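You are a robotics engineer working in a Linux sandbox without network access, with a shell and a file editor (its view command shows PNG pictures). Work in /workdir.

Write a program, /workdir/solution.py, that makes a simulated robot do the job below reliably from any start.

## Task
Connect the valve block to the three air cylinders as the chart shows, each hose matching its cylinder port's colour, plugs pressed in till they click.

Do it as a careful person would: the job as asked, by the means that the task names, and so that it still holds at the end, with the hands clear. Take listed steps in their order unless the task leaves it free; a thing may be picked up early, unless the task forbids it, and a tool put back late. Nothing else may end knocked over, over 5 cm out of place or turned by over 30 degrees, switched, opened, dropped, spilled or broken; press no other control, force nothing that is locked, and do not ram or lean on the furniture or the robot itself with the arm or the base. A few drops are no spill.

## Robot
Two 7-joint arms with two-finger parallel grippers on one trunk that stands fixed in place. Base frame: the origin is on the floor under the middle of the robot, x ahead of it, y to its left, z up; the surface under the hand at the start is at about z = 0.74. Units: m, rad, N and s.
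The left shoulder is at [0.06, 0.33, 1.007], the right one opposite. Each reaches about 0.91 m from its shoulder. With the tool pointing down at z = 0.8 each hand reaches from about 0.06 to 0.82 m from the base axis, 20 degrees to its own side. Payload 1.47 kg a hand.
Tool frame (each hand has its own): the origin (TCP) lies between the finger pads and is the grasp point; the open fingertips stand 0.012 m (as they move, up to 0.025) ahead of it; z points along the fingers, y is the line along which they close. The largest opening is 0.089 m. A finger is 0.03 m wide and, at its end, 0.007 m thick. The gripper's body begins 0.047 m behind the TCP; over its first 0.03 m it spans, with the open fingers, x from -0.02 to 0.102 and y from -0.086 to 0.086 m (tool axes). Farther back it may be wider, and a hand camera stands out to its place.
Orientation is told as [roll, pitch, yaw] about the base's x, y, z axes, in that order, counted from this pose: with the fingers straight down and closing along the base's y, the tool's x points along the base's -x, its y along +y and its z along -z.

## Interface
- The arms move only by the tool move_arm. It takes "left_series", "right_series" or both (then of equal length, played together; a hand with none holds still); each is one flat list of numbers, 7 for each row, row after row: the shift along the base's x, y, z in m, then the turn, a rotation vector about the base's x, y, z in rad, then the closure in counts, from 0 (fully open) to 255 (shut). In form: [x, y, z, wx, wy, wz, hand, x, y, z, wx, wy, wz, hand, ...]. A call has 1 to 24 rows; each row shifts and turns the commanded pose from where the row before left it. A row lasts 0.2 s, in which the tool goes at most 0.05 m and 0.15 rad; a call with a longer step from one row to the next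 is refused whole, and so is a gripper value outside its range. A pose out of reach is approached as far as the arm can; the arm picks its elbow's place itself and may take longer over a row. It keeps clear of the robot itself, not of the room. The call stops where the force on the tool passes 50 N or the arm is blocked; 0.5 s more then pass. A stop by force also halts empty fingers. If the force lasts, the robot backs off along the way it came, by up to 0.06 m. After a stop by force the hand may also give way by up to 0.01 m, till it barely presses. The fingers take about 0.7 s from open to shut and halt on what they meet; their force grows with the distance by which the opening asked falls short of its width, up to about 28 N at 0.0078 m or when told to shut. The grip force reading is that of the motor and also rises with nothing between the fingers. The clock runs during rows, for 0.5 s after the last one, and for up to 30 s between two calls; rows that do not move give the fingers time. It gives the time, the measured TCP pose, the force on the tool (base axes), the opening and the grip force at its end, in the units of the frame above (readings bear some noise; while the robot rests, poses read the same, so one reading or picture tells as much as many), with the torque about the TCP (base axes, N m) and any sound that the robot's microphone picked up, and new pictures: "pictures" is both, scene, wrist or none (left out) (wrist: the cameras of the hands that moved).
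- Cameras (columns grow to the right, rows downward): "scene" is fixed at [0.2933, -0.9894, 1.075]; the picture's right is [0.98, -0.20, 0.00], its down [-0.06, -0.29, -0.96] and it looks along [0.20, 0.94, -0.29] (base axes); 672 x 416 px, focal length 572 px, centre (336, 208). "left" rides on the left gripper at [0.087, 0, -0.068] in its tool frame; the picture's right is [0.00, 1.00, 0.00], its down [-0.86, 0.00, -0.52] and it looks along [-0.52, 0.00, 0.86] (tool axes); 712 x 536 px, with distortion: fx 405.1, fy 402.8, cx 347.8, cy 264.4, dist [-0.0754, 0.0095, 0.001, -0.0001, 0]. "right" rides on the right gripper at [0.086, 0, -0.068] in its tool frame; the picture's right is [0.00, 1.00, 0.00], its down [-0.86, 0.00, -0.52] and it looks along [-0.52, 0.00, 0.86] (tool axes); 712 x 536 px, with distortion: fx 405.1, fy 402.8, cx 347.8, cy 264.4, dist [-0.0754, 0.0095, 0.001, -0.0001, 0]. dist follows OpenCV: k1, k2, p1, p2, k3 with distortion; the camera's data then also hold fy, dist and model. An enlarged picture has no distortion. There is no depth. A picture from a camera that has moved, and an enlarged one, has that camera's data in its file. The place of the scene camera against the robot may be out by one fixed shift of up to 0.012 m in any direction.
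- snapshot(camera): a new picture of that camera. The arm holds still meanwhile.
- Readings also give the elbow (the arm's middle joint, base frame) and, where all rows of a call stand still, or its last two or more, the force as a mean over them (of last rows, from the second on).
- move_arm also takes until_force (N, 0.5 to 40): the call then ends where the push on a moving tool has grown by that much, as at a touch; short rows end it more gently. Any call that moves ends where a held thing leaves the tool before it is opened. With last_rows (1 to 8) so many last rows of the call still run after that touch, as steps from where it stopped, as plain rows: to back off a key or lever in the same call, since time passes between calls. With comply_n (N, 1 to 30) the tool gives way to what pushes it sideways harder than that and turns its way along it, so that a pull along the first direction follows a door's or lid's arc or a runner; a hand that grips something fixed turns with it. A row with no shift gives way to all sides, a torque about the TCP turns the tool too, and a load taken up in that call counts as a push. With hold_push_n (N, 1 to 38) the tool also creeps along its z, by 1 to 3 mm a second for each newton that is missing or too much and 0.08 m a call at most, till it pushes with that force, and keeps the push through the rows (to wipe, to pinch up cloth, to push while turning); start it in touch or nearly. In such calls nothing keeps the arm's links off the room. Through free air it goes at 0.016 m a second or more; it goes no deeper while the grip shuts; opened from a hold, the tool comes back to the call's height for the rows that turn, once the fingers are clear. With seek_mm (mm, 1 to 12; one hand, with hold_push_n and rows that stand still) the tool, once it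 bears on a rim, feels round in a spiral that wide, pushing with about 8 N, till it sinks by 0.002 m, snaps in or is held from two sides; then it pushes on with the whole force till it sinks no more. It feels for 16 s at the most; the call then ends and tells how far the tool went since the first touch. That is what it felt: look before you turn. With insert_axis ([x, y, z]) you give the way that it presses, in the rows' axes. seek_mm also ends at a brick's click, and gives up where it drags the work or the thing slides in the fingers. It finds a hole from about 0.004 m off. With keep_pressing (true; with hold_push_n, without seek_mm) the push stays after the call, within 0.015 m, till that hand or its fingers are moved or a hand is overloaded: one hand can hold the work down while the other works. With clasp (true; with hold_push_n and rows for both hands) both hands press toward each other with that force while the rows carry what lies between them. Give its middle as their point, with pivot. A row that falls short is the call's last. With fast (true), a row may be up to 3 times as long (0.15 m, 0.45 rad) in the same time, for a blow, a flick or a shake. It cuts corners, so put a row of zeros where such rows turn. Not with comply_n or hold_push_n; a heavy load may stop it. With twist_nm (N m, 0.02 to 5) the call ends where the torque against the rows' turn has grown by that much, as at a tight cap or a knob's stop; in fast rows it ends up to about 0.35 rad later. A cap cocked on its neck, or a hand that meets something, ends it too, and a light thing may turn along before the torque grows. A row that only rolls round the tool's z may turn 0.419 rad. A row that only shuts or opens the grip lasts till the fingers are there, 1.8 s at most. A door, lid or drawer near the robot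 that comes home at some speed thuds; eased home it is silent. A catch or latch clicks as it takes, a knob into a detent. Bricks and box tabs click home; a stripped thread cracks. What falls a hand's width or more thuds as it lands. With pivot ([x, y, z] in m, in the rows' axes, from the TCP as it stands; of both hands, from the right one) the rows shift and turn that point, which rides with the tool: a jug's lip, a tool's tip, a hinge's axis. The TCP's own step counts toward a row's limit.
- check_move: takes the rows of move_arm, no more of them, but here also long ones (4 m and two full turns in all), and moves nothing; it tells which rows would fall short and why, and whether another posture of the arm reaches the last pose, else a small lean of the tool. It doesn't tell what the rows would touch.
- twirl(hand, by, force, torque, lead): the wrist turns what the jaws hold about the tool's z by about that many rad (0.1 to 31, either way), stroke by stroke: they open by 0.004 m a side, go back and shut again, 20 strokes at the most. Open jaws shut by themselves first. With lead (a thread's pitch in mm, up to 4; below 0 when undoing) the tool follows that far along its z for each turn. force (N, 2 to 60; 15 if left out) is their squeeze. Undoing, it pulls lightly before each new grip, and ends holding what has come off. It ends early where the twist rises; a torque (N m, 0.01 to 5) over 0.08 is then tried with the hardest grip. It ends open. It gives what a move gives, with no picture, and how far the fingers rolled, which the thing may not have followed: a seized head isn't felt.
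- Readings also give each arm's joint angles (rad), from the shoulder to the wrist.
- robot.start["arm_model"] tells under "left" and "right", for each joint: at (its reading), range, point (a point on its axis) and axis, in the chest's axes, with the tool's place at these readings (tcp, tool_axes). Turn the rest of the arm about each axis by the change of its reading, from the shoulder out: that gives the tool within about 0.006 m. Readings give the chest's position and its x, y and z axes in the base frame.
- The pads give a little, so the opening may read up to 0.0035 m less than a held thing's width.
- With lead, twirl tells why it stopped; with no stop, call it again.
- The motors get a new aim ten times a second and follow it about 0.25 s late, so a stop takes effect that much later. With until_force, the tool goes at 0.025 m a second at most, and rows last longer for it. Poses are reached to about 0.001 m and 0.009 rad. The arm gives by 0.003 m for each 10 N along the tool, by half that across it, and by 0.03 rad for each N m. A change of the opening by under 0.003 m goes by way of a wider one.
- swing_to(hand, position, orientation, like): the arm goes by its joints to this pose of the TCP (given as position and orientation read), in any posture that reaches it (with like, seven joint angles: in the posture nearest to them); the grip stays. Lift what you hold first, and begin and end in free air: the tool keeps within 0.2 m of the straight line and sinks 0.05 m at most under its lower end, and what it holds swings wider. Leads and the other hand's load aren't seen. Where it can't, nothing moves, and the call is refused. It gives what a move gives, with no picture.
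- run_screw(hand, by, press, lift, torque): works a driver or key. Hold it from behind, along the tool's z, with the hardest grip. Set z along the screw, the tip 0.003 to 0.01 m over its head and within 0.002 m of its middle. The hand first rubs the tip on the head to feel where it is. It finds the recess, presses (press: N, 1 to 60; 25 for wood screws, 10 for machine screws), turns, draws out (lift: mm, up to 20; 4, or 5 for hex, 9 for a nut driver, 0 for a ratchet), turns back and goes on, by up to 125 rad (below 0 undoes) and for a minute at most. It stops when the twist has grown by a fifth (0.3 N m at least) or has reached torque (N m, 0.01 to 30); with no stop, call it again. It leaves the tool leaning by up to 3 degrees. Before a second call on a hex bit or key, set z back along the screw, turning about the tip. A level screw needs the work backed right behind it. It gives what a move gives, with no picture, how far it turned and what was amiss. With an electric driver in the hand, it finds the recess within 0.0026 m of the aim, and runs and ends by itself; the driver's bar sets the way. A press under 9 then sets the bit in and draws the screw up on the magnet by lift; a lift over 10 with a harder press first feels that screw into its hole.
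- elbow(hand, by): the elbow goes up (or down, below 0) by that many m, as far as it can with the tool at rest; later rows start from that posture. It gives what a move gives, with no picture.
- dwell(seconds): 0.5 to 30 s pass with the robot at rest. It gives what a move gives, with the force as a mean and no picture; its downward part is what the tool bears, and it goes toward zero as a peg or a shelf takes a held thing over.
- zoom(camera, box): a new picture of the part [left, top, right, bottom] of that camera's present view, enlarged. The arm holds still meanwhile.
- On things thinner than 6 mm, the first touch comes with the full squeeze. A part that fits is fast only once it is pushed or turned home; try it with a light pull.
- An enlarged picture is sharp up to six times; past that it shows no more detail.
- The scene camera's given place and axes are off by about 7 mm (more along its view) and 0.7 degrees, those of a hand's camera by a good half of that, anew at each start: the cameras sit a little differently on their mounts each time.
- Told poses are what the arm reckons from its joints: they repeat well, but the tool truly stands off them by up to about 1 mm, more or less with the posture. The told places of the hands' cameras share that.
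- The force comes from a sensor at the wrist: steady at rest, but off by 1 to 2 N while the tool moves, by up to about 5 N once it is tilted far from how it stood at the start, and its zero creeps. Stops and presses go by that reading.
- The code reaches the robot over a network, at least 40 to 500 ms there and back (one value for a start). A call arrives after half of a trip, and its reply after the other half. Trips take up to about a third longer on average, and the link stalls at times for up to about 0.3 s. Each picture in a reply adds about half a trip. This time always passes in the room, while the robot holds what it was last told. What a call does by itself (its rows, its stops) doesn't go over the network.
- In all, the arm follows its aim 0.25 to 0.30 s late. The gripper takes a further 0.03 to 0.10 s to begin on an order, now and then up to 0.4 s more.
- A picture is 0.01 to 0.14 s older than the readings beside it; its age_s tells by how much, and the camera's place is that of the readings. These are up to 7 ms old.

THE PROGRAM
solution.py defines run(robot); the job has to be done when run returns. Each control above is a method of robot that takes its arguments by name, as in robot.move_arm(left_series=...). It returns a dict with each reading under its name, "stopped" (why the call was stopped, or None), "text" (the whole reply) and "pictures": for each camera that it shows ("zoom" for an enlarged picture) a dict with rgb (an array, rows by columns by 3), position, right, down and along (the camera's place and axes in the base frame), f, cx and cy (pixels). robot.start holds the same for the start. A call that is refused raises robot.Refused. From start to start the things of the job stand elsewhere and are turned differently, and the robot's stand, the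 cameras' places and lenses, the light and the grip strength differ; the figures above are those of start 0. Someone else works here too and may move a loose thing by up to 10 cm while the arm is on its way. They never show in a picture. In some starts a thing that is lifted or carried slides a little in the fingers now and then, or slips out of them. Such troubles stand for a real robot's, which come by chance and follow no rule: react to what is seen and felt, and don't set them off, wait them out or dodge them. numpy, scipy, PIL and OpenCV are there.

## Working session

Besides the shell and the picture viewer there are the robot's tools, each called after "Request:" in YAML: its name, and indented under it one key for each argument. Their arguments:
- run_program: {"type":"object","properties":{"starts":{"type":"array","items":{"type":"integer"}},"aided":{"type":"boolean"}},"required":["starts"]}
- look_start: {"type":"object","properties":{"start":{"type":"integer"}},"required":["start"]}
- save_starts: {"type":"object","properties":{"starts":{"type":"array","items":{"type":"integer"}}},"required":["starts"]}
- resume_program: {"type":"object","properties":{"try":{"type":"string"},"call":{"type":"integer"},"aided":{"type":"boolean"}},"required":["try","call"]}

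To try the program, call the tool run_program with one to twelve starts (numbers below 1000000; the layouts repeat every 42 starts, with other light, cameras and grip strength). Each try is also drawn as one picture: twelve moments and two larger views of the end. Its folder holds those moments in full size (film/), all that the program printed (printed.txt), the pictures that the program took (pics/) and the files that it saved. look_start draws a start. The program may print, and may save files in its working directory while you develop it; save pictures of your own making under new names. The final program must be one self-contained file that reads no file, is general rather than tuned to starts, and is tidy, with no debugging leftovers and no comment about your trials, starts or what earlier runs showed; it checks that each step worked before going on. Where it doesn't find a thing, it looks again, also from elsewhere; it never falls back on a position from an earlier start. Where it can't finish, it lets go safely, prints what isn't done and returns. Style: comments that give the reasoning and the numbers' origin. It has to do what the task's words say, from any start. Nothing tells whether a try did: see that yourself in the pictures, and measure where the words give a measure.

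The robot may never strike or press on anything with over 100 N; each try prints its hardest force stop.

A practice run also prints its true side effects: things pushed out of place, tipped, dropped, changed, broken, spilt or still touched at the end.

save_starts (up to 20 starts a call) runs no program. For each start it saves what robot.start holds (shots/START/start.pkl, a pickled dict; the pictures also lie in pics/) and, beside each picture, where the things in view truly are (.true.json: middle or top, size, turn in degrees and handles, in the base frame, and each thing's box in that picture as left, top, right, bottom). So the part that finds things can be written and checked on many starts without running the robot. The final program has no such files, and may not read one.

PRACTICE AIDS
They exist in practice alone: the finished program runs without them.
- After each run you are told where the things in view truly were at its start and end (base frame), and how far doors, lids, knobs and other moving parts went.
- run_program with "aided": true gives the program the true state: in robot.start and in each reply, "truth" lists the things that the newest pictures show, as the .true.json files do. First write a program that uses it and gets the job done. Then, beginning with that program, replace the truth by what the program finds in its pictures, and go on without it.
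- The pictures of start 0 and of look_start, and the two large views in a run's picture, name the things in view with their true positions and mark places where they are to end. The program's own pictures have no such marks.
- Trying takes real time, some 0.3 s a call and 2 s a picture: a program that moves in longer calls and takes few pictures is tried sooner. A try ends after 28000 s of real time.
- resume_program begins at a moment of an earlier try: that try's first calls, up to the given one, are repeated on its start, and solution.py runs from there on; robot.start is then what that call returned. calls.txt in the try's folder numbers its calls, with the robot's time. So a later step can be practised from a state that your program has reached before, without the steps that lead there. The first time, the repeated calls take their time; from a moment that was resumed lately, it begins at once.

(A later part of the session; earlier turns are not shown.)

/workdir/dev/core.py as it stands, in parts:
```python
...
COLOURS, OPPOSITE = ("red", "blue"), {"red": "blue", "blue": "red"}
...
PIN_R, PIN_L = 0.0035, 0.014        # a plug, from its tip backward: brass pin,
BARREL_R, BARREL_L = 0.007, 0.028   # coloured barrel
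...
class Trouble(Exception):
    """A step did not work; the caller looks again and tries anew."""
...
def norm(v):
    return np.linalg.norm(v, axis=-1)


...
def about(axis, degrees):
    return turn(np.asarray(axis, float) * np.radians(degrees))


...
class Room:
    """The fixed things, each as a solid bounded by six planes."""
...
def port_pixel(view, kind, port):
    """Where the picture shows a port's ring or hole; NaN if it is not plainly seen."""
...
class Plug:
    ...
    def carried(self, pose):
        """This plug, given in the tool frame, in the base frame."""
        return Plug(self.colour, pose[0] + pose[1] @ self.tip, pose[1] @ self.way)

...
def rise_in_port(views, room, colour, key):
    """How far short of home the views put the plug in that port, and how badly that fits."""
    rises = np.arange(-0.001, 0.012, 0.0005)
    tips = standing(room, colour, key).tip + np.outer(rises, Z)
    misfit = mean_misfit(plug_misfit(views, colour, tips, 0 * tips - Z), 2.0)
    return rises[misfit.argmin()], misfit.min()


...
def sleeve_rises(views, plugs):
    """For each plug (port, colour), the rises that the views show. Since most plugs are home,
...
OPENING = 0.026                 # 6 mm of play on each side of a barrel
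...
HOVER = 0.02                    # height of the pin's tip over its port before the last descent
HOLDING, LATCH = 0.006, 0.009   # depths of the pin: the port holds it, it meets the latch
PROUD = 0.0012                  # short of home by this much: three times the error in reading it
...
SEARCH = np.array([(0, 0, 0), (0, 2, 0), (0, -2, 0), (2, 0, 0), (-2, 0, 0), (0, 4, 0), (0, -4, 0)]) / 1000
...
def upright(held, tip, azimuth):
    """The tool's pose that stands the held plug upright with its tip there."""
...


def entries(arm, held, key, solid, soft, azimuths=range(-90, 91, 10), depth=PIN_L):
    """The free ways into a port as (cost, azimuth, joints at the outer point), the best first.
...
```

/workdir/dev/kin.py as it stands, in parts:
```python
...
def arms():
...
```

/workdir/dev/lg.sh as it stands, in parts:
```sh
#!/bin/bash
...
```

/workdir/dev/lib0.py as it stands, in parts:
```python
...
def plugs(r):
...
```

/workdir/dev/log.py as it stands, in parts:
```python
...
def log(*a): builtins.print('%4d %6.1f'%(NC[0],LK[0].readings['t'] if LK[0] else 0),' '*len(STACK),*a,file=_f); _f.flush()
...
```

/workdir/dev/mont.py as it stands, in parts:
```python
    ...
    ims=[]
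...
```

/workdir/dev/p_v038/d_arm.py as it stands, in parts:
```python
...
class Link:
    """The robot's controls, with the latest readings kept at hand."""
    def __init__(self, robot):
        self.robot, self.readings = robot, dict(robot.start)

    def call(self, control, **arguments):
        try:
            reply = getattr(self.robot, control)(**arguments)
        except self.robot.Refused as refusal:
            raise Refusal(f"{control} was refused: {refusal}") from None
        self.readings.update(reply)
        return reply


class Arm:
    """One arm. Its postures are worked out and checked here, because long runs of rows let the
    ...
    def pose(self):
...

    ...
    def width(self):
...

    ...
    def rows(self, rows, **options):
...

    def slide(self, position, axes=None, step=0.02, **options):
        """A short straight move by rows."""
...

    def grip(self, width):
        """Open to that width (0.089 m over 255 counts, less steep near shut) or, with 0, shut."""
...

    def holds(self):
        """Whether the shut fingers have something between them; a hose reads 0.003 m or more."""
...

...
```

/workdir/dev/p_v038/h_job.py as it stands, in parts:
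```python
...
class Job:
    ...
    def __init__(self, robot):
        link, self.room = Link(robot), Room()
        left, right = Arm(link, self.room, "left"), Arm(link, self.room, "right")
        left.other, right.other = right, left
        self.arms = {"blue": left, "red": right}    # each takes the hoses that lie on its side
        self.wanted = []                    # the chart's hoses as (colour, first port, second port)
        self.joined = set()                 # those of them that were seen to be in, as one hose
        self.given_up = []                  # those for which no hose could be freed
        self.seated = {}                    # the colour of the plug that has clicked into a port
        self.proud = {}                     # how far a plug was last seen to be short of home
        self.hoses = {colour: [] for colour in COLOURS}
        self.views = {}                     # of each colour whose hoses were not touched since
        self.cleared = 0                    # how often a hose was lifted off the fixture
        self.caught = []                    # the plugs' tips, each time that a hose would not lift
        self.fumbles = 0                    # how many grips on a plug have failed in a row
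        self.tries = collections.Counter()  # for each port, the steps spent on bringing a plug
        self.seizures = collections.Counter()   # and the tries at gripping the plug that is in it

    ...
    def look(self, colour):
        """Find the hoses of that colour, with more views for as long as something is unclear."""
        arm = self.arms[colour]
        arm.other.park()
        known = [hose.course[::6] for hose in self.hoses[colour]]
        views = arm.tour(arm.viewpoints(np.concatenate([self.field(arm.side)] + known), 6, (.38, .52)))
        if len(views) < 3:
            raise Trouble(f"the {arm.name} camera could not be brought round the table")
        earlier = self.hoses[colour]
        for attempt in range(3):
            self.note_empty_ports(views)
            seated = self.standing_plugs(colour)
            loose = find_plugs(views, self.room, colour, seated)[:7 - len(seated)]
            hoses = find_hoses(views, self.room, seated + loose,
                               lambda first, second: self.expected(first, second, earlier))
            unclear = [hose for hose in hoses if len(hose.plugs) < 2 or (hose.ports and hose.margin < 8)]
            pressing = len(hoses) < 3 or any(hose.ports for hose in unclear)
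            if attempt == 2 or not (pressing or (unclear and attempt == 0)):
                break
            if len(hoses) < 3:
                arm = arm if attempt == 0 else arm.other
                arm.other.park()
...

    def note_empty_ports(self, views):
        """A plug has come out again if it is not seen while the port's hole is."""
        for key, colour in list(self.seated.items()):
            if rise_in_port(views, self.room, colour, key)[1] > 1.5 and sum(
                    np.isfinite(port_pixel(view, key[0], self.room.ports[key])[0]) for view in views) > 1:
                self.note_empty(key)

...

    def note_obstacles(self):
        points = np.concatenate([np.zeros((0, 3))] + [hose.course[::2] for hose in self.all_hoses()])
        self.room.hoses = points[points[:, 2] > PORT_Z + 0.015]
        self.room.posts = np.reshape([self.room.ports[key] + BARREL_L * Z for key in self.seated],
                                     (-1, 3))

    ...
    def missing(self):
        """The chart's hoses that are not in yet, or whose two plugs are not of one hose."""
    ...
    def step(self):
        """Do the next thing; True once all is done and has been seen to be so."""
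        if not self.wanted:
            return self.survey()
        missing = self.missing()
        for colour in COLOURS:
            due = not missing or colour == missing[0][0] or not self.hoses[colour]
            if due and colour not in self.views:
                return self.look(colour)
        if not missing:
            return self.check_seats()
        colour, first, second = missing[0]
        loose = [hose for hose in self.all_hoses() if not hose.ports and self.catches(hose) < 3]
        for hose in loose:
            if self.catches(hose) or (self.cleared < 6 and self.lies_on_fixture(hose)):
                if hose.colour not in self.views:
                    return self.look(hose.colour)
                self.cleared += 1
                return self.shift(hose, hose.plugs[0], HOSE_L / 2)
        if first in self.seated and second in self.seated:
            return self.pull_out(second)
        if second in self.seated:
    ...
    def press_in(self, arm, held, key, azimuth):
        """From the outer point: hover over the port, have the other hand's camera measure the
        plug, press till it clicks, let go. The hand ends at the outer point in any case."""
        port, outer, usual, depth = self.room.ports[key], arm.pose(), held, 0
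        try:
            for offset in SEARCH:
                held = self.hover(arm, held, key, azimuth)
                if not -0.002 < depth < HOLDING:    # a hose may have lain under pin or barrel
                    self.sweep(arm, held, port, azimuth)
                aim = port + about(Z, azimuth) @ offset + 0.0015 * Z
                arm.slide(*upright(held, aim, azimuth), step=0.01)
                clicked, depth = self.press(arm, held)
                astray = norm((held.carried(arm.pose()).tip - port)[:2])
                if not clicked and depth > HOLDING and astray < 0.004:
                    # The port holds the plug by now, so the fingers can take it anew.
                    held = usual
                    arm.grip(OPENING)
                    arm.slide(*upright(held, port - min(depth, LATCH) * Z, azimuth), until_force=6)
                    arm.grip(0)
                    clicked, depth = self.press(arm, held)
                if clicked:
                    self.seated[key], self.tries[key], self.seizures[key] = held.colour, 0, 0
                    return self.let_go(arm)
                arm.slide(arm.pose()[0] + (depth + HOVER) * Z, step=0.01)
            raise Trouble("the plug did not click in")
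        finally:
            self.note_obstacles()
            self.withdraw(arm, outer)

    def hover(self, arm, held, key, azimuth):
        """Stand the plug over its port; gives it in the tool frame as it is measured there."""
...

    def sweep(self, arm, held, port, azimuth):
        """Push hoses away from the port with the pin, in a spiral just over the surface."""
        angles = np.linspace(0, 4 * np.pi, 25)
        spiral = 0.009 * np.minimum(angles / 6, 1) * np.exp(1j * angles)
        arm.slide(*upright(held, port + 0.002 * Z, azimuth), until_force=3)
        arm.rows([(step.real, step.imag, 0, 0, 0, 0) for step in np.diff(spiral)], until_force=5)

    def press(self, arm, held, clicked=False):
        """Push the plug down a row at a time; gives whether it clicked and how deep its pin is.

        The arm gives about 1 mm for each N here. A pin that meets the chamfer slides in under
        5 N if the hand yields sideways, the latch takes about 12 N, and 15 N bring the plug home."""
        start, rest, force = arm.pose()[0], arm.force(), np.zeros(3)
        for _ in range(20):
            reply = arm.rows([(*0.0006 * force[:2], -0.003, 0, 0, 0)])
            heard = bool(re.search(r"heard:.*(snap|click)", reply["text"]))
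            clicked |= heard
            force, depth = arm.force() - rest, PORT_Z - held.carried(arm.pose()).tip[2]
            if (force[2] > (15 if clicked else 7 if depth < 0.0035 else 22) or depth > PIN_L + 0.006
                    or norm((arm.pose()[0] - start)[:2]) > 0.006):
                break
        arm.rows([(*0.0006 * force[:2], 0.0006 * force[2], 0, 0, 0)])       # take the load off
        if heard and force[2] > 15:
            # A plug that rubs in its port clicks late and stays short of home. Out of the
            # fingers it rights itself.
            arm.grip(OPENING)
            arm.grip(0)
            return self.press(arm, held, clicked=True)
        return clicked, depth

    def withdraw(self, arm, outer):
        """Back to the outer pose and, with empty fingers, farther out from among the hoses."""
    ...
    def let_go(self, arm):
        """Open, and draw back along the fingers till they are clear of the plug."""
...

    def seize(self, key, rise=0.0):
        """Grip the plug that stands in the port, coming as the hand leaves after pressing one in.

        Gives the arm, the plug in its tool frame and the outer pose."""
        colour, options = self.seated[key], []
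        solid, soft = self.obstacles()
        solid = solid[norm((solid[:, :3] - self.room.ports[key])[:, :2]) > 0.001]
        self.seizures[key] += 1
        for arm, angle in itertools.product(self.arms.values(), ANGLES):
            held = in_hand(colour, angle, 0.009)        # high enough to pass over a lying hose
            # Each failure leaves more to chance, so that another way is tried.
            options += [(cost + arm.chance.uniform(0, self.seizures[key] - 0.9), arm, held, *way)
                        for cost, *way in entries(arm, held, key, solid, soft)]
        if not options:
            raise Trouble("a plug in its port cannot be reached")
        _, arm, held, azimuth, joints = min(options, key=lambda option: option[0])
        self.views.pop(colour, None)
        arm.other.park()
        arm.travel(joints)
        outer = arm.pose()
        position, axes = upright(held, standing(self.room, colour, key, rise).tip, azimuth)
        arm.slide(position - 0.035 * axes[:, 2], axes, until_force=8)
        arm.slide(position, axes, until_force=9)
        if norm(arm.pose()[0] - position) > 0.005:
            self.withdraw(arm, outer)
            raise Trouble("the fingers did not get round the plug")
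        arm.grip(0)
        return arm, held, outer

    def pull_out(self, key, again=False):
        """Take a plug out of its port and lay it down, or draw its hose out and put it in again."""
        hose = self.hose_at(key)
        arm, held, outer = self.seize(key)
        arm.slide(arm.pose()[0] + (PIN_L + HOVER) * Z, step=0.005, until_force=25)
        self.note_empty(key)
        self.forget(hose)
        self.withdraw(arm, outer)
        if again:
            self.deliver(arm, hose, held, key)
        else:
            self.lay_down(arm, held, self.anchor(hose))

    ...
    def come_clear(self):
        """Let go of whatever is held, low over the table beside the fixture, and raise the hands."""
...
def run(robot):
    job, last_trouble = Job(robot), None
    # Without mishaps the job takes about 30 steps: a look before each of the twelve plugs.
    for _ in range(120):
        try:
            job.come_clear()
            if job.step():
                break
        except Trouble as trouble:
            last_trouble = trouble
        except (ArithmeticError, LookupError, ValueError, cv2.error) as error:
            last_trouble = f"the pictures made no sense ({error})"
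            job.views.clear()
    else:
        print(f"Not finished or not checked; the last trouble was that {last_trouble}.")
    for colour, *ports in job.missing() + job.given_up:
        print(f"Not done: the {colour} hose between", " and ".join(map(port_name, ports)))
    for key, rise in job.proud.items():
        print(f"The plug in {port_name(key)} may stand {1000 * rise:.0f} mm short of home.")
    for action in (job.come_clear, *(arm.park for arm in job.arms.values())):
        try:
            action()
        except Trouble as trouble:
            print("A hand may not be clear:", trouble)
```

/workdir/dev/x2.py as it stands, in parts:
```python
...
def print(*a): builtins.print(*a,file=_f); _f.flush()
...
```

View /workdir/runs/038_start47/film.png

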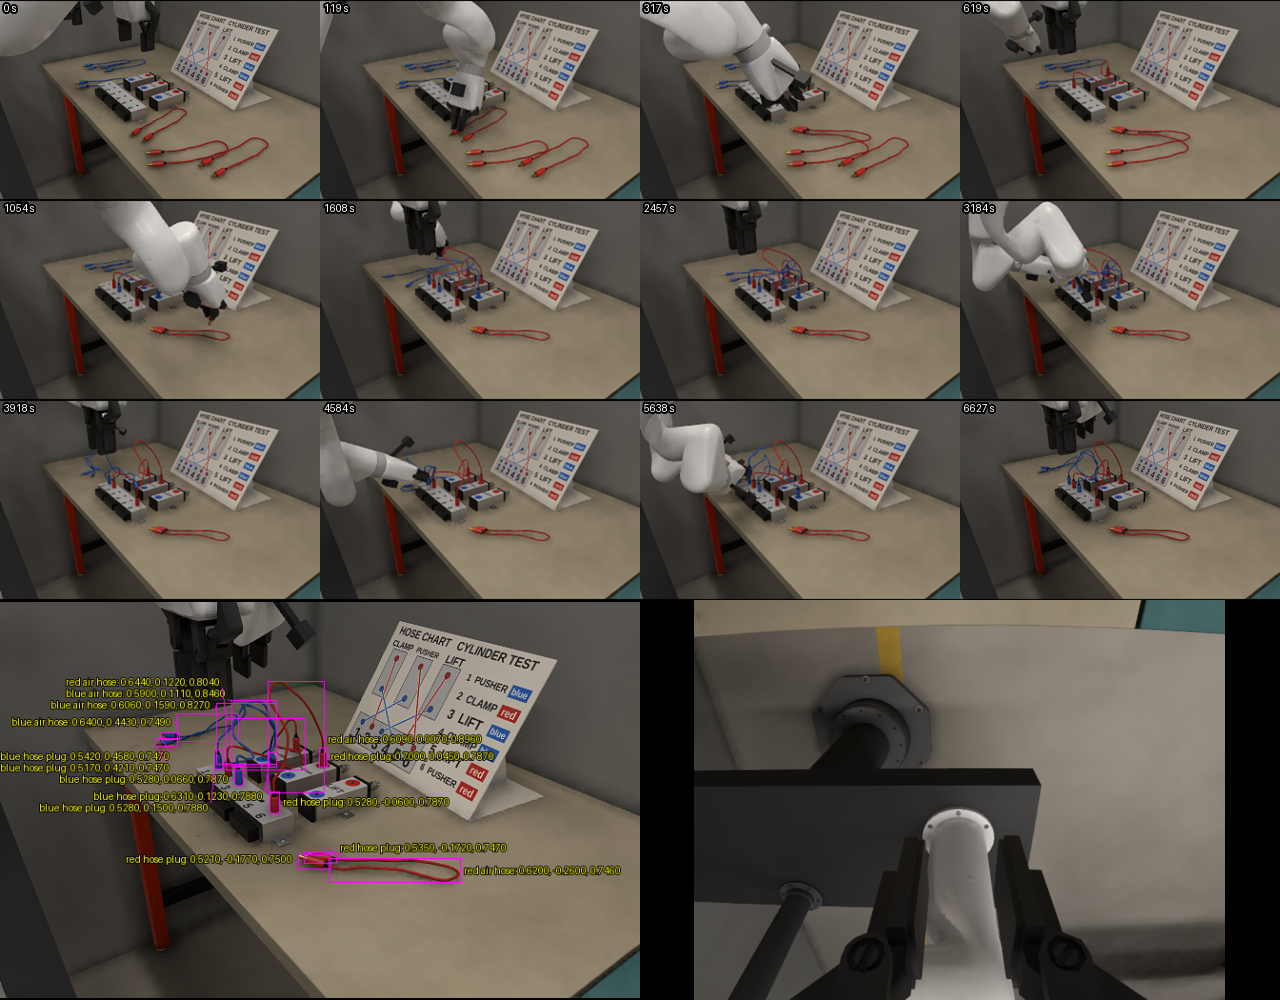

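View /workdir/runs/038_start63/film.png

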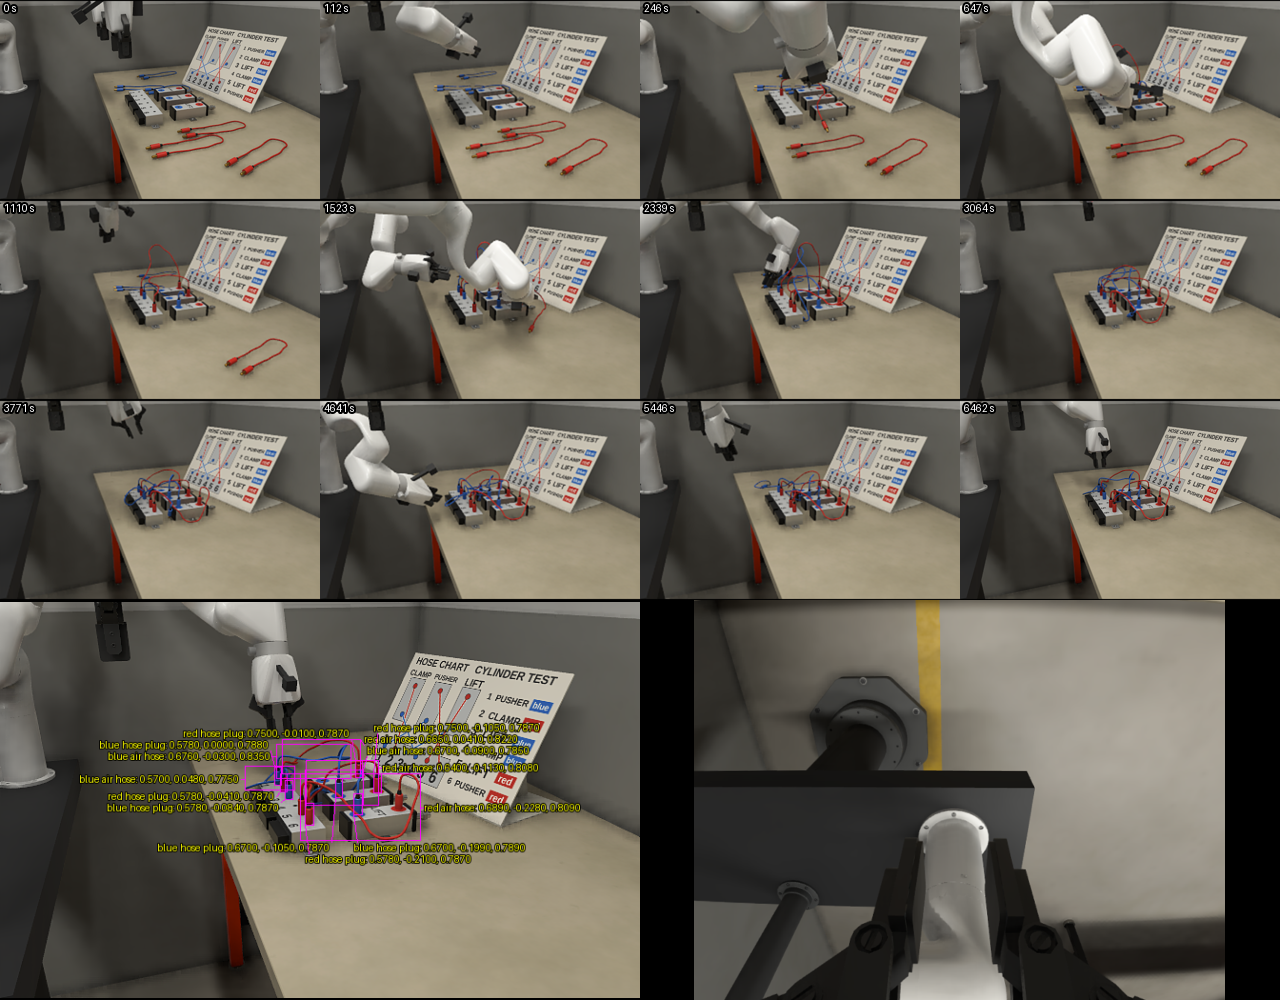

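```bash
cd /workdir/dev; grep -n "hose m=" ../runs/038_start63/log.txt | awk '$2>=250 && $2<=832' | grep "blue\|valve', [023]" | cut -c1-200 | tail -12; ./lg.sh 038_start63 200 800 850 | grep -v "felt"; echo; ./lg.sh 038_start47 200 640 1125 | grep -v "felt\|watch\|refit\|shut w\|rises" | cut -c1-170
```

```text
77: 270  566.1      hose m=38 <('valve', 2) [ 0.578 -0.083  0.794] [-0. -0. -1.] 0.00> < [0.614 0.169 0.75 ] [ 0.81  0.53 -0.26] 0.91>  top 0.85
158: 509 1095.5      hose m=22 <('valve', 2) [ 0.578 -0.083  0.794] [-0. -0. -1.] 0.00> <('blue', 2) [ 0.67  -0.199  0.794] [-0. -0. -1.] 0.00>  top 0.86
175: 569 1217.4      hose m=70 <('valve', 2) [ 0.578 -0.083  0.794] [-0. -0. -1.] 0.00> <('blue', 2) [ 0.67  -0.199  0.794] [-0. -0. -1.] 0.00>  top 0.91
176: 569 1217.4      hose m=38 <('valve', 0) [0.578 0.001 0.794] [-0. -0. -1.] 0.00> < [0.722 0.201 0.748] [ 0.24  0.96 -0.13] 0.81>  top 0.85
258: 831 1798.9      hose m=73 <('valve', 0) [0.578 0.001 0.794] [-0. -0. -1.] 0.00> <('blue', 1) [ 0.67  -0.104  0.794] [-0. -0. -1.] 0.00> under top 0.95
259: 831 1798.9      hose m=41 <('valve', 2) [ 0.578 -0.083  0.794] [-0. -0. -1.] 0.00>  top 0.84
 802 1741.1 look blue
 831 1798.9 free end [(valve, 2)] []
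 831 1798.9 pull_out (valve, 2)
 831 1798.9 seize ((valve, 2),)
 841 1835.8 STOP move_arm [heard: pop] [3.4, 2.4, -1.3]
 846 1858.2 STOP move_arm stopped in row 4 (right hand): F changed by as much as was asked [] [3.0, -0.8, -4.1]
 846 1858.2 UNHOOK? right [0.04 0.21 1.04] [-0.4 -2.1 -1.1]
 847 1859.3 pull [-2.5 4. -0.2] misses [0.023 0.145 0.131]
 848 1861.5 lay_down (right)
 848 1861.5 TROUBLE there is no place to lay the hose down
 850 1889.8 STOP move_arm stopped in row 14 (right hand): F changed by as much as was asked [] [2.6, 3.0, 0.4]

 641 1234.1 look blue
 656 1255.9 free end [(valve, 0)] [([0.14, 0.35, 0.75], [0.2, 1.0, -0.1])]
 656 1255.9 connect (1, (blue, 1))
 656 1255.9 shift (blue, < [0.67 0.39 0.748] [ 0.21 0.97 -0.12] 0.97>, 0.012)
 662 1276.3 lay_down (left)
 670 1290.8 laid [0.5154 0.3929 0.8212]
 671 1290.8 look blue
 685 1308.7 free end [(valve, 0)] [([-0.01, 0.33, 0.75], [-0.3, 0.9, -0.2])]
 685 1308.7 connect (1, (blue, 1))
 685 1308.7 take_plug (left, < [0.513 0.378 0.749] [-0.33 0.92 -0.2 ] 0.93>, angle 62)
 694 1342.2 press_in ((blue, 1), -90)
 707 1373.5 lay_down (left)
 714 1395.8 laid [0.5119 0.4129 0.821 ]
 715 1395.8 TROUBLE the plug has slid too far in the fingers
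 715 1395.8 look blue
 729 1415.5 free end [(valve, 0)] [([-0.01, 0.36, 0.75], [0.3, 0.9, -0.0])]
 729 1415.5 connect (1, (blue, 1))
 729 1415.5 take_plug (left, < [0.52 0.405 0.747] [ 0.34 0.94 -0. ] 0.81>, angle 56)
 741 1454.1 press_in ((blue, 1), -90)
 750 1469.0 PRESS left False depth -1.8 off along -0.1 across 0.8 Fend [ 1.3 -0.4 2.4] | 0/4 0/7 -0/2
 758 1474.9 PRESS left False depth -1.9 off along -1.2 across 3.0 Fend [ 0.9 -0.2 0.1] | 0/3 1/8 0/0
 774 1486.8 PRESS left False depth 18.0 off along -10.8 across -7.9 Fend [1.2 0.2 1. ] | 1/4 2/6 5/3 7/8 7/12 8/16 8/19 11/19 14/19 21/14 21/1
 788 1516.1 lay_down (left)
 793 1540.2 STOP move_arm stopped in row 4 (left hand): F changed by as much as was asked [] [-1.0, -0.4, 0.8]
 795 1542.8 laid [0.6734 0.2946 0.8261]
 796 1542.8 TROUBLE the plug has slid too far in the fingers
 796 1542.8 look blue
 813 1568.3 free end [(valve, 0)] [([0.14, 0.25, 0.75], [1.0, 0.2, -0.0])]
 813 1568.3 connect (1, (blue, 1))
 813 1568.3 take_plug (left, < [0.668 0.295 0.747] [ 0.98 0.21 -0. ] 0.92>, angle 56)
 828 1625.2 press_in ((blue, 1), -90)
 838 1642.8 PRESS left False depth 1.2 off along 2.0 across -0.3 Fend [ 0.9 -1.4 -0.6] | -0/4 2/6 5/7 5/-1
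 847 1649.3 PRESS left False depth 0.2 off along 0.8 across 0.5 Fend [ 2.1 -1.3 0.7] | 1/4 3/4 3/9 3/1
 856 1655.9 PRESS left False depth 0.1 off along -1.0 across -4.2 Fend [ 1.2 -1.2 1.9] | 1/3 1/7 1/10 1/2
 864 1661.6 PRESS left False depth -0.1 off along 1.1 across -1.6 Fend [0.4 0.1 0.8] | 1/3 1/8 1/1
 881 1674.7 PRESS left False depth 14.5 off along -2.1 across -1.3 Fend [ 7.8 -4.1 0.7] | 2/2 4/3 7/3 9/7 10/10 10/12 11/16 12/19 12/22 16/21 16/26 15/1
 893 1684.8 PRESS left False depth 14.2 off along -0.8 across -1.9 Fend [ 6.1 -3.5 1.5] | -0/4 -0/8 0/12 1/16 1/18 2/21 4/23 3/2
 899 1688.2 sweep 
 900 1690.2 STOP move_arm stopped in row 1 (left hand): F changed by as much as was asked [] [1.1, -1.3, 1.1]
 906 1699.6 PRESS left False depth 0.0 off along -0.2 across 5.7 Fend [ 1.1 -0.2 3. ] | 1/3 1/6 2/9 2/3
 915 1706.2 PRESS left False depth -1.5 off along -0.7 across -1.6 Fend [0.2 0.4 1.9] | 1/2 2/5 3/8 2/2
 921 1719.9 lay_down (left)
 929 1744.7 laid [0.6623 0.2936 0.8224]
 930 1744.7 TROUBLE the plug did not click in
 930 1744.7 look blue
 943 1765.1 free end [(valve, 0)] [([0.14, 0.25, 0.75], [0.9, 0.4, -0.2])]
 943 1765.1 connect (1, (blue, 1))
 943 1765.1 take_plug (left, < [0.668 0.294 0.749] [ 0.9 0.39 -0.17] 0.89>, angle 62)
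 956 1814.8 press_in ((blue, 1), -90)
 974 1838.6 PRESS left False depth 16.6 off along -2.1 across -0.8 Fend [ 7.7 -4.2 0.4] | 2/0 3/4 6/3 10/4 10/7 11/10 12/13 12/15 13/19 17/19 18/22 17/0
 985 1847.6 PRESS left False depth 13.3 off along -4.1 across -2.5 Fend [ 7.5 -4.4 0.3] | -0/5 -0/8 0/13 0/17 1/19 2/22 2/0
 990 1858.7 TROUBLE the plug did not get over its port
 991 1859.9 look blue
1026 1924.9 free end [(valve, 0)] []
1026 1924.9 pull_out (valve, 0)
1026 1924.9 seize ((valve, 0),)
1034 1957.5 TROUBLE the hose slipped out of the fingers
1035 1958.8 look blue
1066 2013.5 connect (2, (valve, 0))
1066 2013.5 take_plug (left, < [0.484 0.26 0.747] [-0.81 -0.59 -0. ] 1.10>, angle 56)
1084 2079.5 press_in ((valve, 0), -10)
1111 2122.2 lay_down (left)
1123 2167.4 laid [0.5391 0.3486 0.8211]
1124 2167.4 TROUBLE the plug has slid too far in the fingers
1124 2167.4 look blue
```

```bash
cd /workdir/dev; python3 pp.py 038_start47 4 0.5 640-1130:scene; cp ../view/a.png ../view/b.png; python3 pp.py 038_start63 4 0.5 780-832:look
```

```text
(no output)
```

View /workdir/view/b.png

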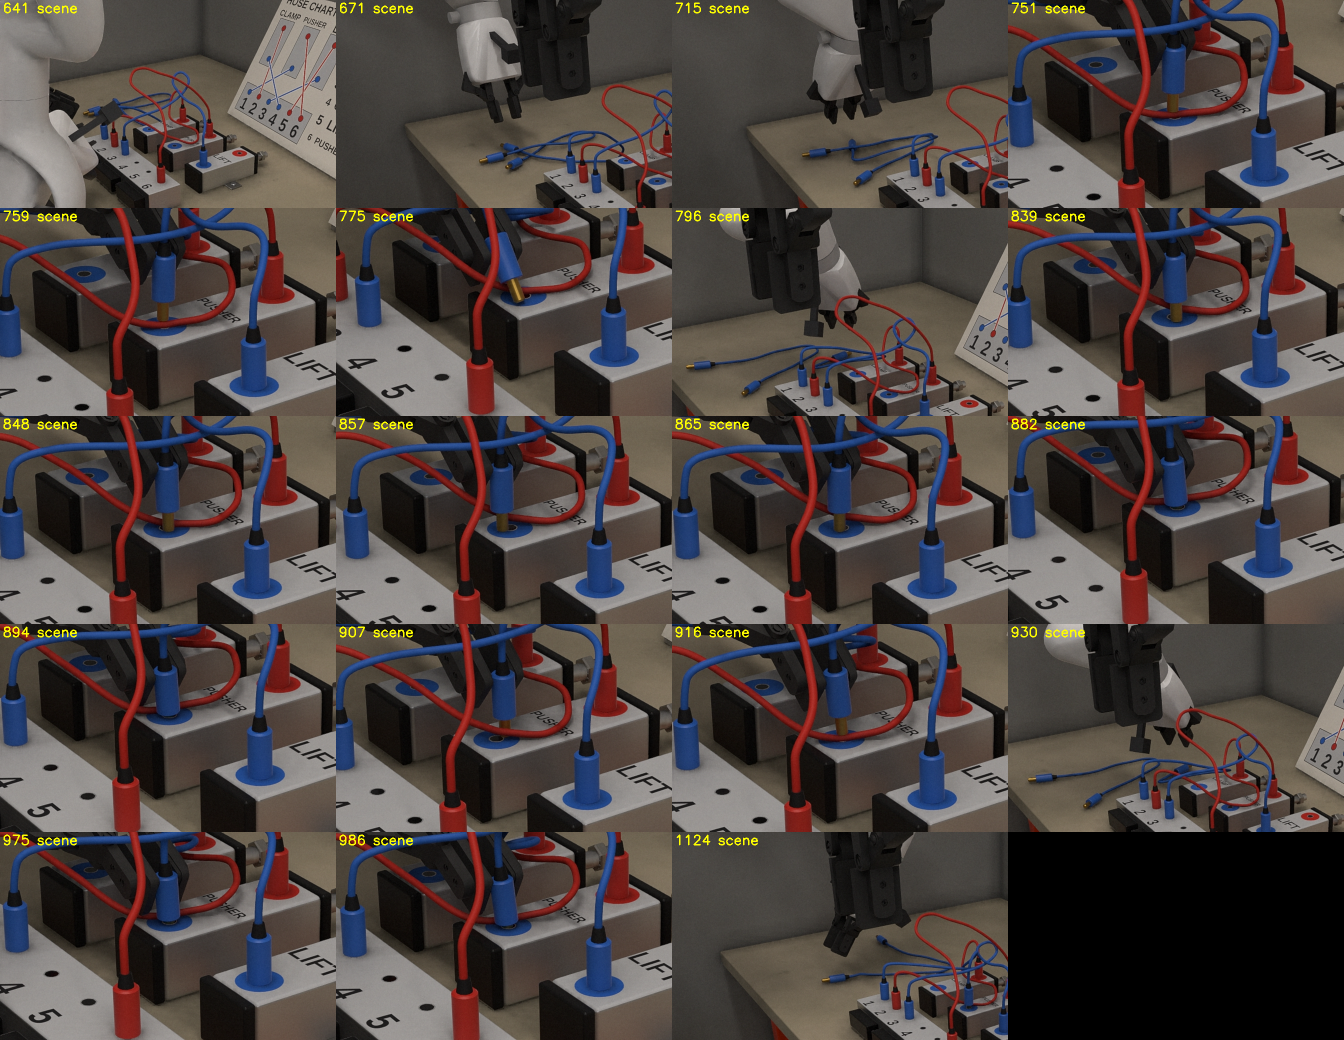

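```bash
cd /workdir/dev; python3 - <<'E'
def sub(f,a,b):
    s=open(f).read(); assert s.count(a)==1,(f,a,s.count(a)); open(f,'w').write(s.replace(a,b))
D,J='p/d_arm.py','p/h_job.py'
sub(D,'''        self.robot, self.readings = robot, dict(robot.start)
''','''        self.robot, self.readings = robot, dict(robot.start)
        self.pops = 0                       # plugs heard to leave a port, and not yet known which
''')
sub(D,'''        self.readings.update(reply)
''','''        self.readings.update(reply)
        self.pops += len(re.findall(r"\\bpop\\b", " ".join(re.findall("heard:.*", reply["text"]))))
''')
sub(J,'''        link, self.room = Link(robot), Room()
        left, right = Arm(link, self.room, "left"), Arm(link, self.room, "right")
''','''        self.link, self.room = Link(robot), Room()
        left, right = (Arm(self.link, self.room, name) for name in ("left", "right"))
''')
sub(J,'''        self.proud = {} ''','''        self.unlatched = None               # a port in which a plug was left without a click
        self.proud = {} ''')
sub(J,'''            self.note_empty_ports(views)
            seated = self.standing''','''            # Hoses can hide a plug, so one that has clicked is doubted only after a pop was heard.
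            self.note_empty_ports(views, self.seated if self.link.pops else [self.unlatched])
            seated = self.standing''')
s=open(J).read(); a=s.index("    def note_empty_ports("); b=s.index("    def note_obstacles(")
s=s[:a]+'''    def note_empty_ports(self, views, keys):
        """Of these ports, one is empty again if its plug is not seen while its hole is."""
        misfits = {key: rise_in_port(views, self.room, colour, key)[1]
                   for key, colour in self.seated.items() if key in keys}
        for key in sorted(misfits, key=misfits.get, reverse=True)[:self.link.pops + 1]:
            holes = (port_pixel(view, key[0], self.room.ports[key])[0] for view in views)
            if misfits[key] > 1.5 and sum(map(np.isfinite, holes)) > 1:
                self.note_empty(key)
                if not self.link.pops:
                    break

    def note_empty(self, key):
        del self.seated[key]
        self.joined = {line for line in self.joined if key not in line}
        self.link.pops = max(self.link.pops - 1, 0)

'''+s[b:]
open(J,'w').write(s)
sub(J,'''        missing = self.missing()
        for colour in COLOURS:
            due = not missing or colour == missing[0][0] or not self.hoses[colour]
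            if due and colour not in self.views:
                return self.look(colour)
        if not missing:
''','''        missing = self.missing()
        due = self.seated.get(self.unlatched) or (missing and missing[0][0])
        for colour in COLOURS:
            if colour not in self.views and (not due or colour == due or not self.hoses[colour]):
                return self.look(colour)
        key, self.unlatched = self.unlatched, None
        if key in self.seated:
            return self.pull_out(key, again=True)
        if not missing:
''')
s=open(J).read(); a=s.index("        port, outer, usual, depth = self.room.ports[key]"); b=s.index('            raise Trouble("the plug did not click in")')
s=s[:a]+'''        port, outer, usual = self.room.ports[key], arm.pose(), held
        depth, misses, sweeps = 0, 0, 0
        try:
            while misses < len(SEARCH) and sweeps < 4:
                held = self.hover(arm, held, key, azimuth)
                if not -0.0012 < depth < HOLDING:   # a hose may have lain under pin or barrel
                    sweeps += 1
                    # Between the valve block's plugs the fingers have 0.013 m of room.
                    radius = min(0.006 + 0.005 * sweeps, 0.012 if key[0] == "valve" else 0.022)
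                    self.sweep(arm, upright(held, port + 0.002 * Z, azimuth), radius)
                aim = port + about(Z, azimuth) @ SEARCH[misses] + 0.0015 * Z
                arm.slide(*upright(held, aim, azimuth), step=0.01)
                clicked, depth = self.press(arm, held)
                inside = depth > HOLDING and norm((held.carried(arm.pose()).tip - port)[:2]) < 0.004
                if inside and not clicked:
                    # The port holds the plug by now, so the fingers can take it anew.
                    held = usual
                    arm.grip(OPENING)
                    arm.slide(*upright(held, port - min(depth, LATCH) * Z, azimuth), until_force=6)
                    arm.grip(0)
                    clicked, depth = self.press(arm, held)
                if clicked:
                    self.seated[key], self.tries[key], self.seizures[key] = held.colour, 0, 0
                    return self.let_go(arm)
                misses += not inside
                arm.slide(arm.pose()[0] + (depth + HOVER) * Z, step=0.01)
                if inside and not arm.holds():
                    self.seated[key], self.unlatched = held.colour, key
                    arm.grip(OPENING)
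                    break
'''+s[b:]
a=s.index("    def sweep("); b=s.index("    def press(self")
s=s[:a]+'''    def sweep(self, arm, pose, radius):
        """Push hoses away from the port with the pin, in a spiral round that pose.

        A pin that comes down on a hose sinks the rest of the way once it has moved aside."""
        arm.slide(*pose, until_force=3)
        angles = np.linspace(0, 4 * np.pi, 25)
        spiral = radius * np.minimum(angles / 8, 1) * np.exp(1j * angles)
        sinking_by = min(pose[0][2] - arm.pose()[0][2], 0) * np.clip((angles - 3) / 3, 0, 1)
        arm.rows([(step.real, step.imag, sink, 0, 0, 0)
                  for step, sink in zip(np.diff(spiral), np.diff(sinking_by))], until_force=6)

'''+s[b:]
open(J,'w').write(s)
sub(J,'''    def seize(self, key, rise=0.0):
        """Grip the plug that stands in the port, coming as the hand leaves after pressing one in.

        Gives the arm, the plug in its tool frame and the outer pose."""''','''    def seize(self, key, rise=0.0, other_cost=0.0):
        """Grip the plug that stands in the port, coming as the hand leaves after pressing one in.

        The arm on the other side of the table is taken at that cost. Gives the arm, the plug in
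        its tool frame and the outer pose."""''')
sub(J,'''            options += [(cost + arm.chance.uniform(0, self.seizures[key] - 0.9), arm, held, *way)
                        for cost, *way in entries(arm, held, key, solid, soft)]
''','''            extra = other_cost * (arm is not self.arms[colour])
            options += [(cost + extra + arm.chance.uniform(0, self.seizures[key] - 0.9),
                         arm, held, *way) for cost, *way in entries(arm, held, key, solid, soft)]
''')
sub(J,'''        if norm(arm.pose()[0] - position) > 0.005:
            self.withdraw(arm, outer)
            raise Trouble("the fingers did not get round the plug")
        arm.grip(0)
        return arm, held, outer
''','''        if norm(arm.pose()[0] - position) < 0.005:
            arm.grip(0)
            if abs(arm.width() - 2 * BARREL_R) < 0.003:
                return arm, held, outer
            arm.grip(OPENING)
        self.withdraw(arm, outer)
        raise Trouble("the fingers did not get round the plug")
''')
sub(J,'''        arm, held, outer = self.seize(key)
        arm.slide(arm.pose()[0] + (PIN_L + HOVER) * Z, step=0.005, until_force=25)
        self.note_empty(key)
''','''        arm, held, outer = self.seize(key, other_cost=5)    # that arm may not reach to lay it down
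        pops = self.link.pops
        reply = arm.slide(arm.pose()[0] + (PIN_L + HOVER) * Z, step=0.005, until_force=25)
        if self.link.pops == pops and (reply["stopped"] or not arm.holds()):
            self.let_go(arm)
            self.withdraw(arm, outer)
            raise Trouble("the plug did not come out of its port")
        self.note_empty(key)
''')
sub(J,'''        self.note_empty_ports(views)
        self.proud = {key: np.median(rises) for key, rises in zip(keys, sleeve_rises(views, plugs))
                      if key in self.seated and len(rises) and np.median(rises) > PROUD}
''','''        seen = {key: np.median(rises)
                for key, rises in zip(keys, sleeve_rises(views, plugs)) if len(rises)}
        self.note_empty_ports(views, [key for key in keys if self.link.pops or key not in seen])
        self.proud = {key: seen[key] for key in self.seated if seen.get(key, 0) > PROUD}
''')
sub(J,'''    # Without mishaps the job takes about 30 steps: a look before each of the twelve plugs.
    for _ in range(120):
        try:
            job.come_clear()
            if job.step():
                break
''','''    # Without mishaps the job takes half an hour and about 30 steps: a look before each of the
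    # twelve plugs. After twice that time, more handling would only tangle the hoses further.
    done, steps = False, 0
    while not done and steps < 120 and job.link.readings["t"] < 3600:
        steps += 1
        try:
            job.come_clear()
            done = job.step()
''')
sub(J,'''    else:
        print(f"Not finished or not checked''','''    if not done:
        print(f"Not finished or not checked''')
E
./mk.sh 100; python3 - <<'E'
import re,glob,numpy as np
d=[]
for f in glob.glob('/workdir/runs/03[578]_*/log.txt'):
    for l in open(f):
        m=re.search(r'PRESS \w+ False depth (-?[\d.]+)',l)
        if m and float(m[1])<3.5: d.append(float(m[1]))
print(np.histogram(d,np.arange(-5,4,.5)))
E
grep -h "heard" ../runs/03[578]_*/log.txt | grep -o "\['[^]]*heard[^]]*\]" | sort | uniq -c; grep -n "def rise_in_port" -A14 core.py; grep -n "def find_hoses" -A45 core.py; awk 'length>100' core.py | wc -l
```

```text
2194 core.py
(array([ 0,  0,  0,  3,  0,  0,  6,  4,  6, 15, 21, 21, 25, 22, 19,  9,  0]), array([-5. , -4.5, -4. , -3.5, -3. , -2.5, -2. , -1.5, -1. , -0.5,  0. ,
        0.5,  1. ,  1.5,  2. ,  2.5,  3. ,  3.5]))
     32 ['heard: pop']
      1 ['heard: pop, thud']
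      9 ['heard: thud']
      1 ['heard: thud, thud']
1085:def rise_in_port(views, room, colour, key):
1086-    """How far short of home the views put the plug in that port, and how badly that fits."""
1087-    rises = np.arange(-0.001, 0.012, 0.0005)
1088-    tips = standing(room, colour, key).tip + np.outer(rises, Z)
1089-    misfit = mean_misfit(plug_misfit(views, colour, tips, 0 * tips - Z), 2.0)
1090-    return rises[misfit.argmin()], misfit.min()
1091-
1092-
1093-def sleeve_rise(view, port, colour):
1094-    """How far short of home a view from the side puts the plug in that port, or NaN.
1095-
1096-    The black sleeve is a gap in the colour of barrel and hose. Seen from above, the near rims
1097-    that bound it, 4 and 2.25 mm from the axis, appear lower than they are."""
1098-    sight, heights = view.position - port - BARREL_L * Z, np.arange(0.016, 0.052, 0.0002)
1099-    slope, points = sight[2] / norm(sight[:2]), port + np.outer(heights, Z)
1285:def find_hoses(views, room, plugs, expected):
1286-    """Join the plugs into hoses; expected(first, second) tells what else speaks for a pair."""
1287-    trails, parts = [Trail(views, room, plug) for plug in plugs], {}
1288-    for first, trail in enumerate(trails):
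1289-        cost, course = trail.alone()
1290-        # A plug that is not seen is rare.
1291-        parts[first, None] = cost / 2 + 12, borne_out(views, plugs[first].colour, course)
1292-    for first, second in itertools.combinations(range(len(plugs)), 2):
1293-        cost, course = trails[first].joined(trails[second])
1294-        ends = parts[first, None], parts[second, None]
1295-        apart = ends[0][0] + ends[1][0] + 5
1296-        if apart < cost and norm(plugs[first].middle() - plugs[second].middle()) < HOSE_L:
1297-            # The trails do not meet, but they may have been lost in a hidden stretch.
1298-            cost, course = apart, np.concatenate([ends[0][1][:Trail.HALF], ends[1][1][:Trail.HALF][::-1]])
1299-        parts[first, second] = cost - expected(plugs[first], plugs[second]), course
1300-    # There are three hoses of each colour.
1301-    totals = sorted(((sum(parts[pair][0] for pair in pairing) + 15 * max(len(pairing) - 3, 0), pairing)
1302-                     for pairing in pairings(list(range(len(plugs))))), key=lambda total: total[0])
1303-    least, best = totals[0]
1304-    hoses = [Hose([plugs[k] for k in pair if k is not None], parts[pair][1],
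1305-                  min((total - least for total, pairing in totals if pair not in pairing), default=99))
1306-             for pair in best]
1307-    hoses.sort(key=lambda hose: (-len(hose.ports), -len(hose.plugs), hose.plugs[0].misfit))
1308-    return hoses[:3] + [hose for hose in hoses[3:] if hose.ports]
1309-
1310-
1311-# ---------------------------------------------------------------- choosing grips and approaches
1312-
1313-OPENING = 0.026                 # 6 mm of play on each side of a barrel
1314-OUTLINE = hand_points(OPENING)
1315-ANGLES = (56, 62, 68)           # between fingers and pin: with less the hand's body meets the hose,
1316-#                                 with more it meets the fixture once the plug is upright
1317-BEHIND = 0.0035                 # the pads keep off this much of the barrel, to let it go home
1318-BITES = (0.009, 0.0072, 0.0056, 0.004)      # 0.0056 is the most that the table allows
1319-HOSE_BITES = (0.008, 0.004, 0.002, 0.0005, -0.001)
1320-HOVER = 0.02                    # height of the pin's tip over its port before the last descent
1321-HOLDING, LATCH = 0.006, 0.009   # depths of the pin: the port holds it, it meets the latch
1322-PROUD = 0.0012                  # short of home by this much: three times the error in reading it
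1323-# Aims round a port, along and across the hand. The chamfer catches a pin from 1.3 mm off, and
1324-# the camera that watches from the side is least sure across.
1325-SEARCH = np.array([(0, 0, 0), (0, 2, 0), (0, -2, 0), (2, 0, 0), (-2, 0, 0), (0, 4, 0), (0, -4, 0)]) / 1000
1326-
1327-
1328-def gripping(plug, angle, roll, behind, bite):
1329-    """The tool's pose for a grip on the barrel.
1330-
43
```

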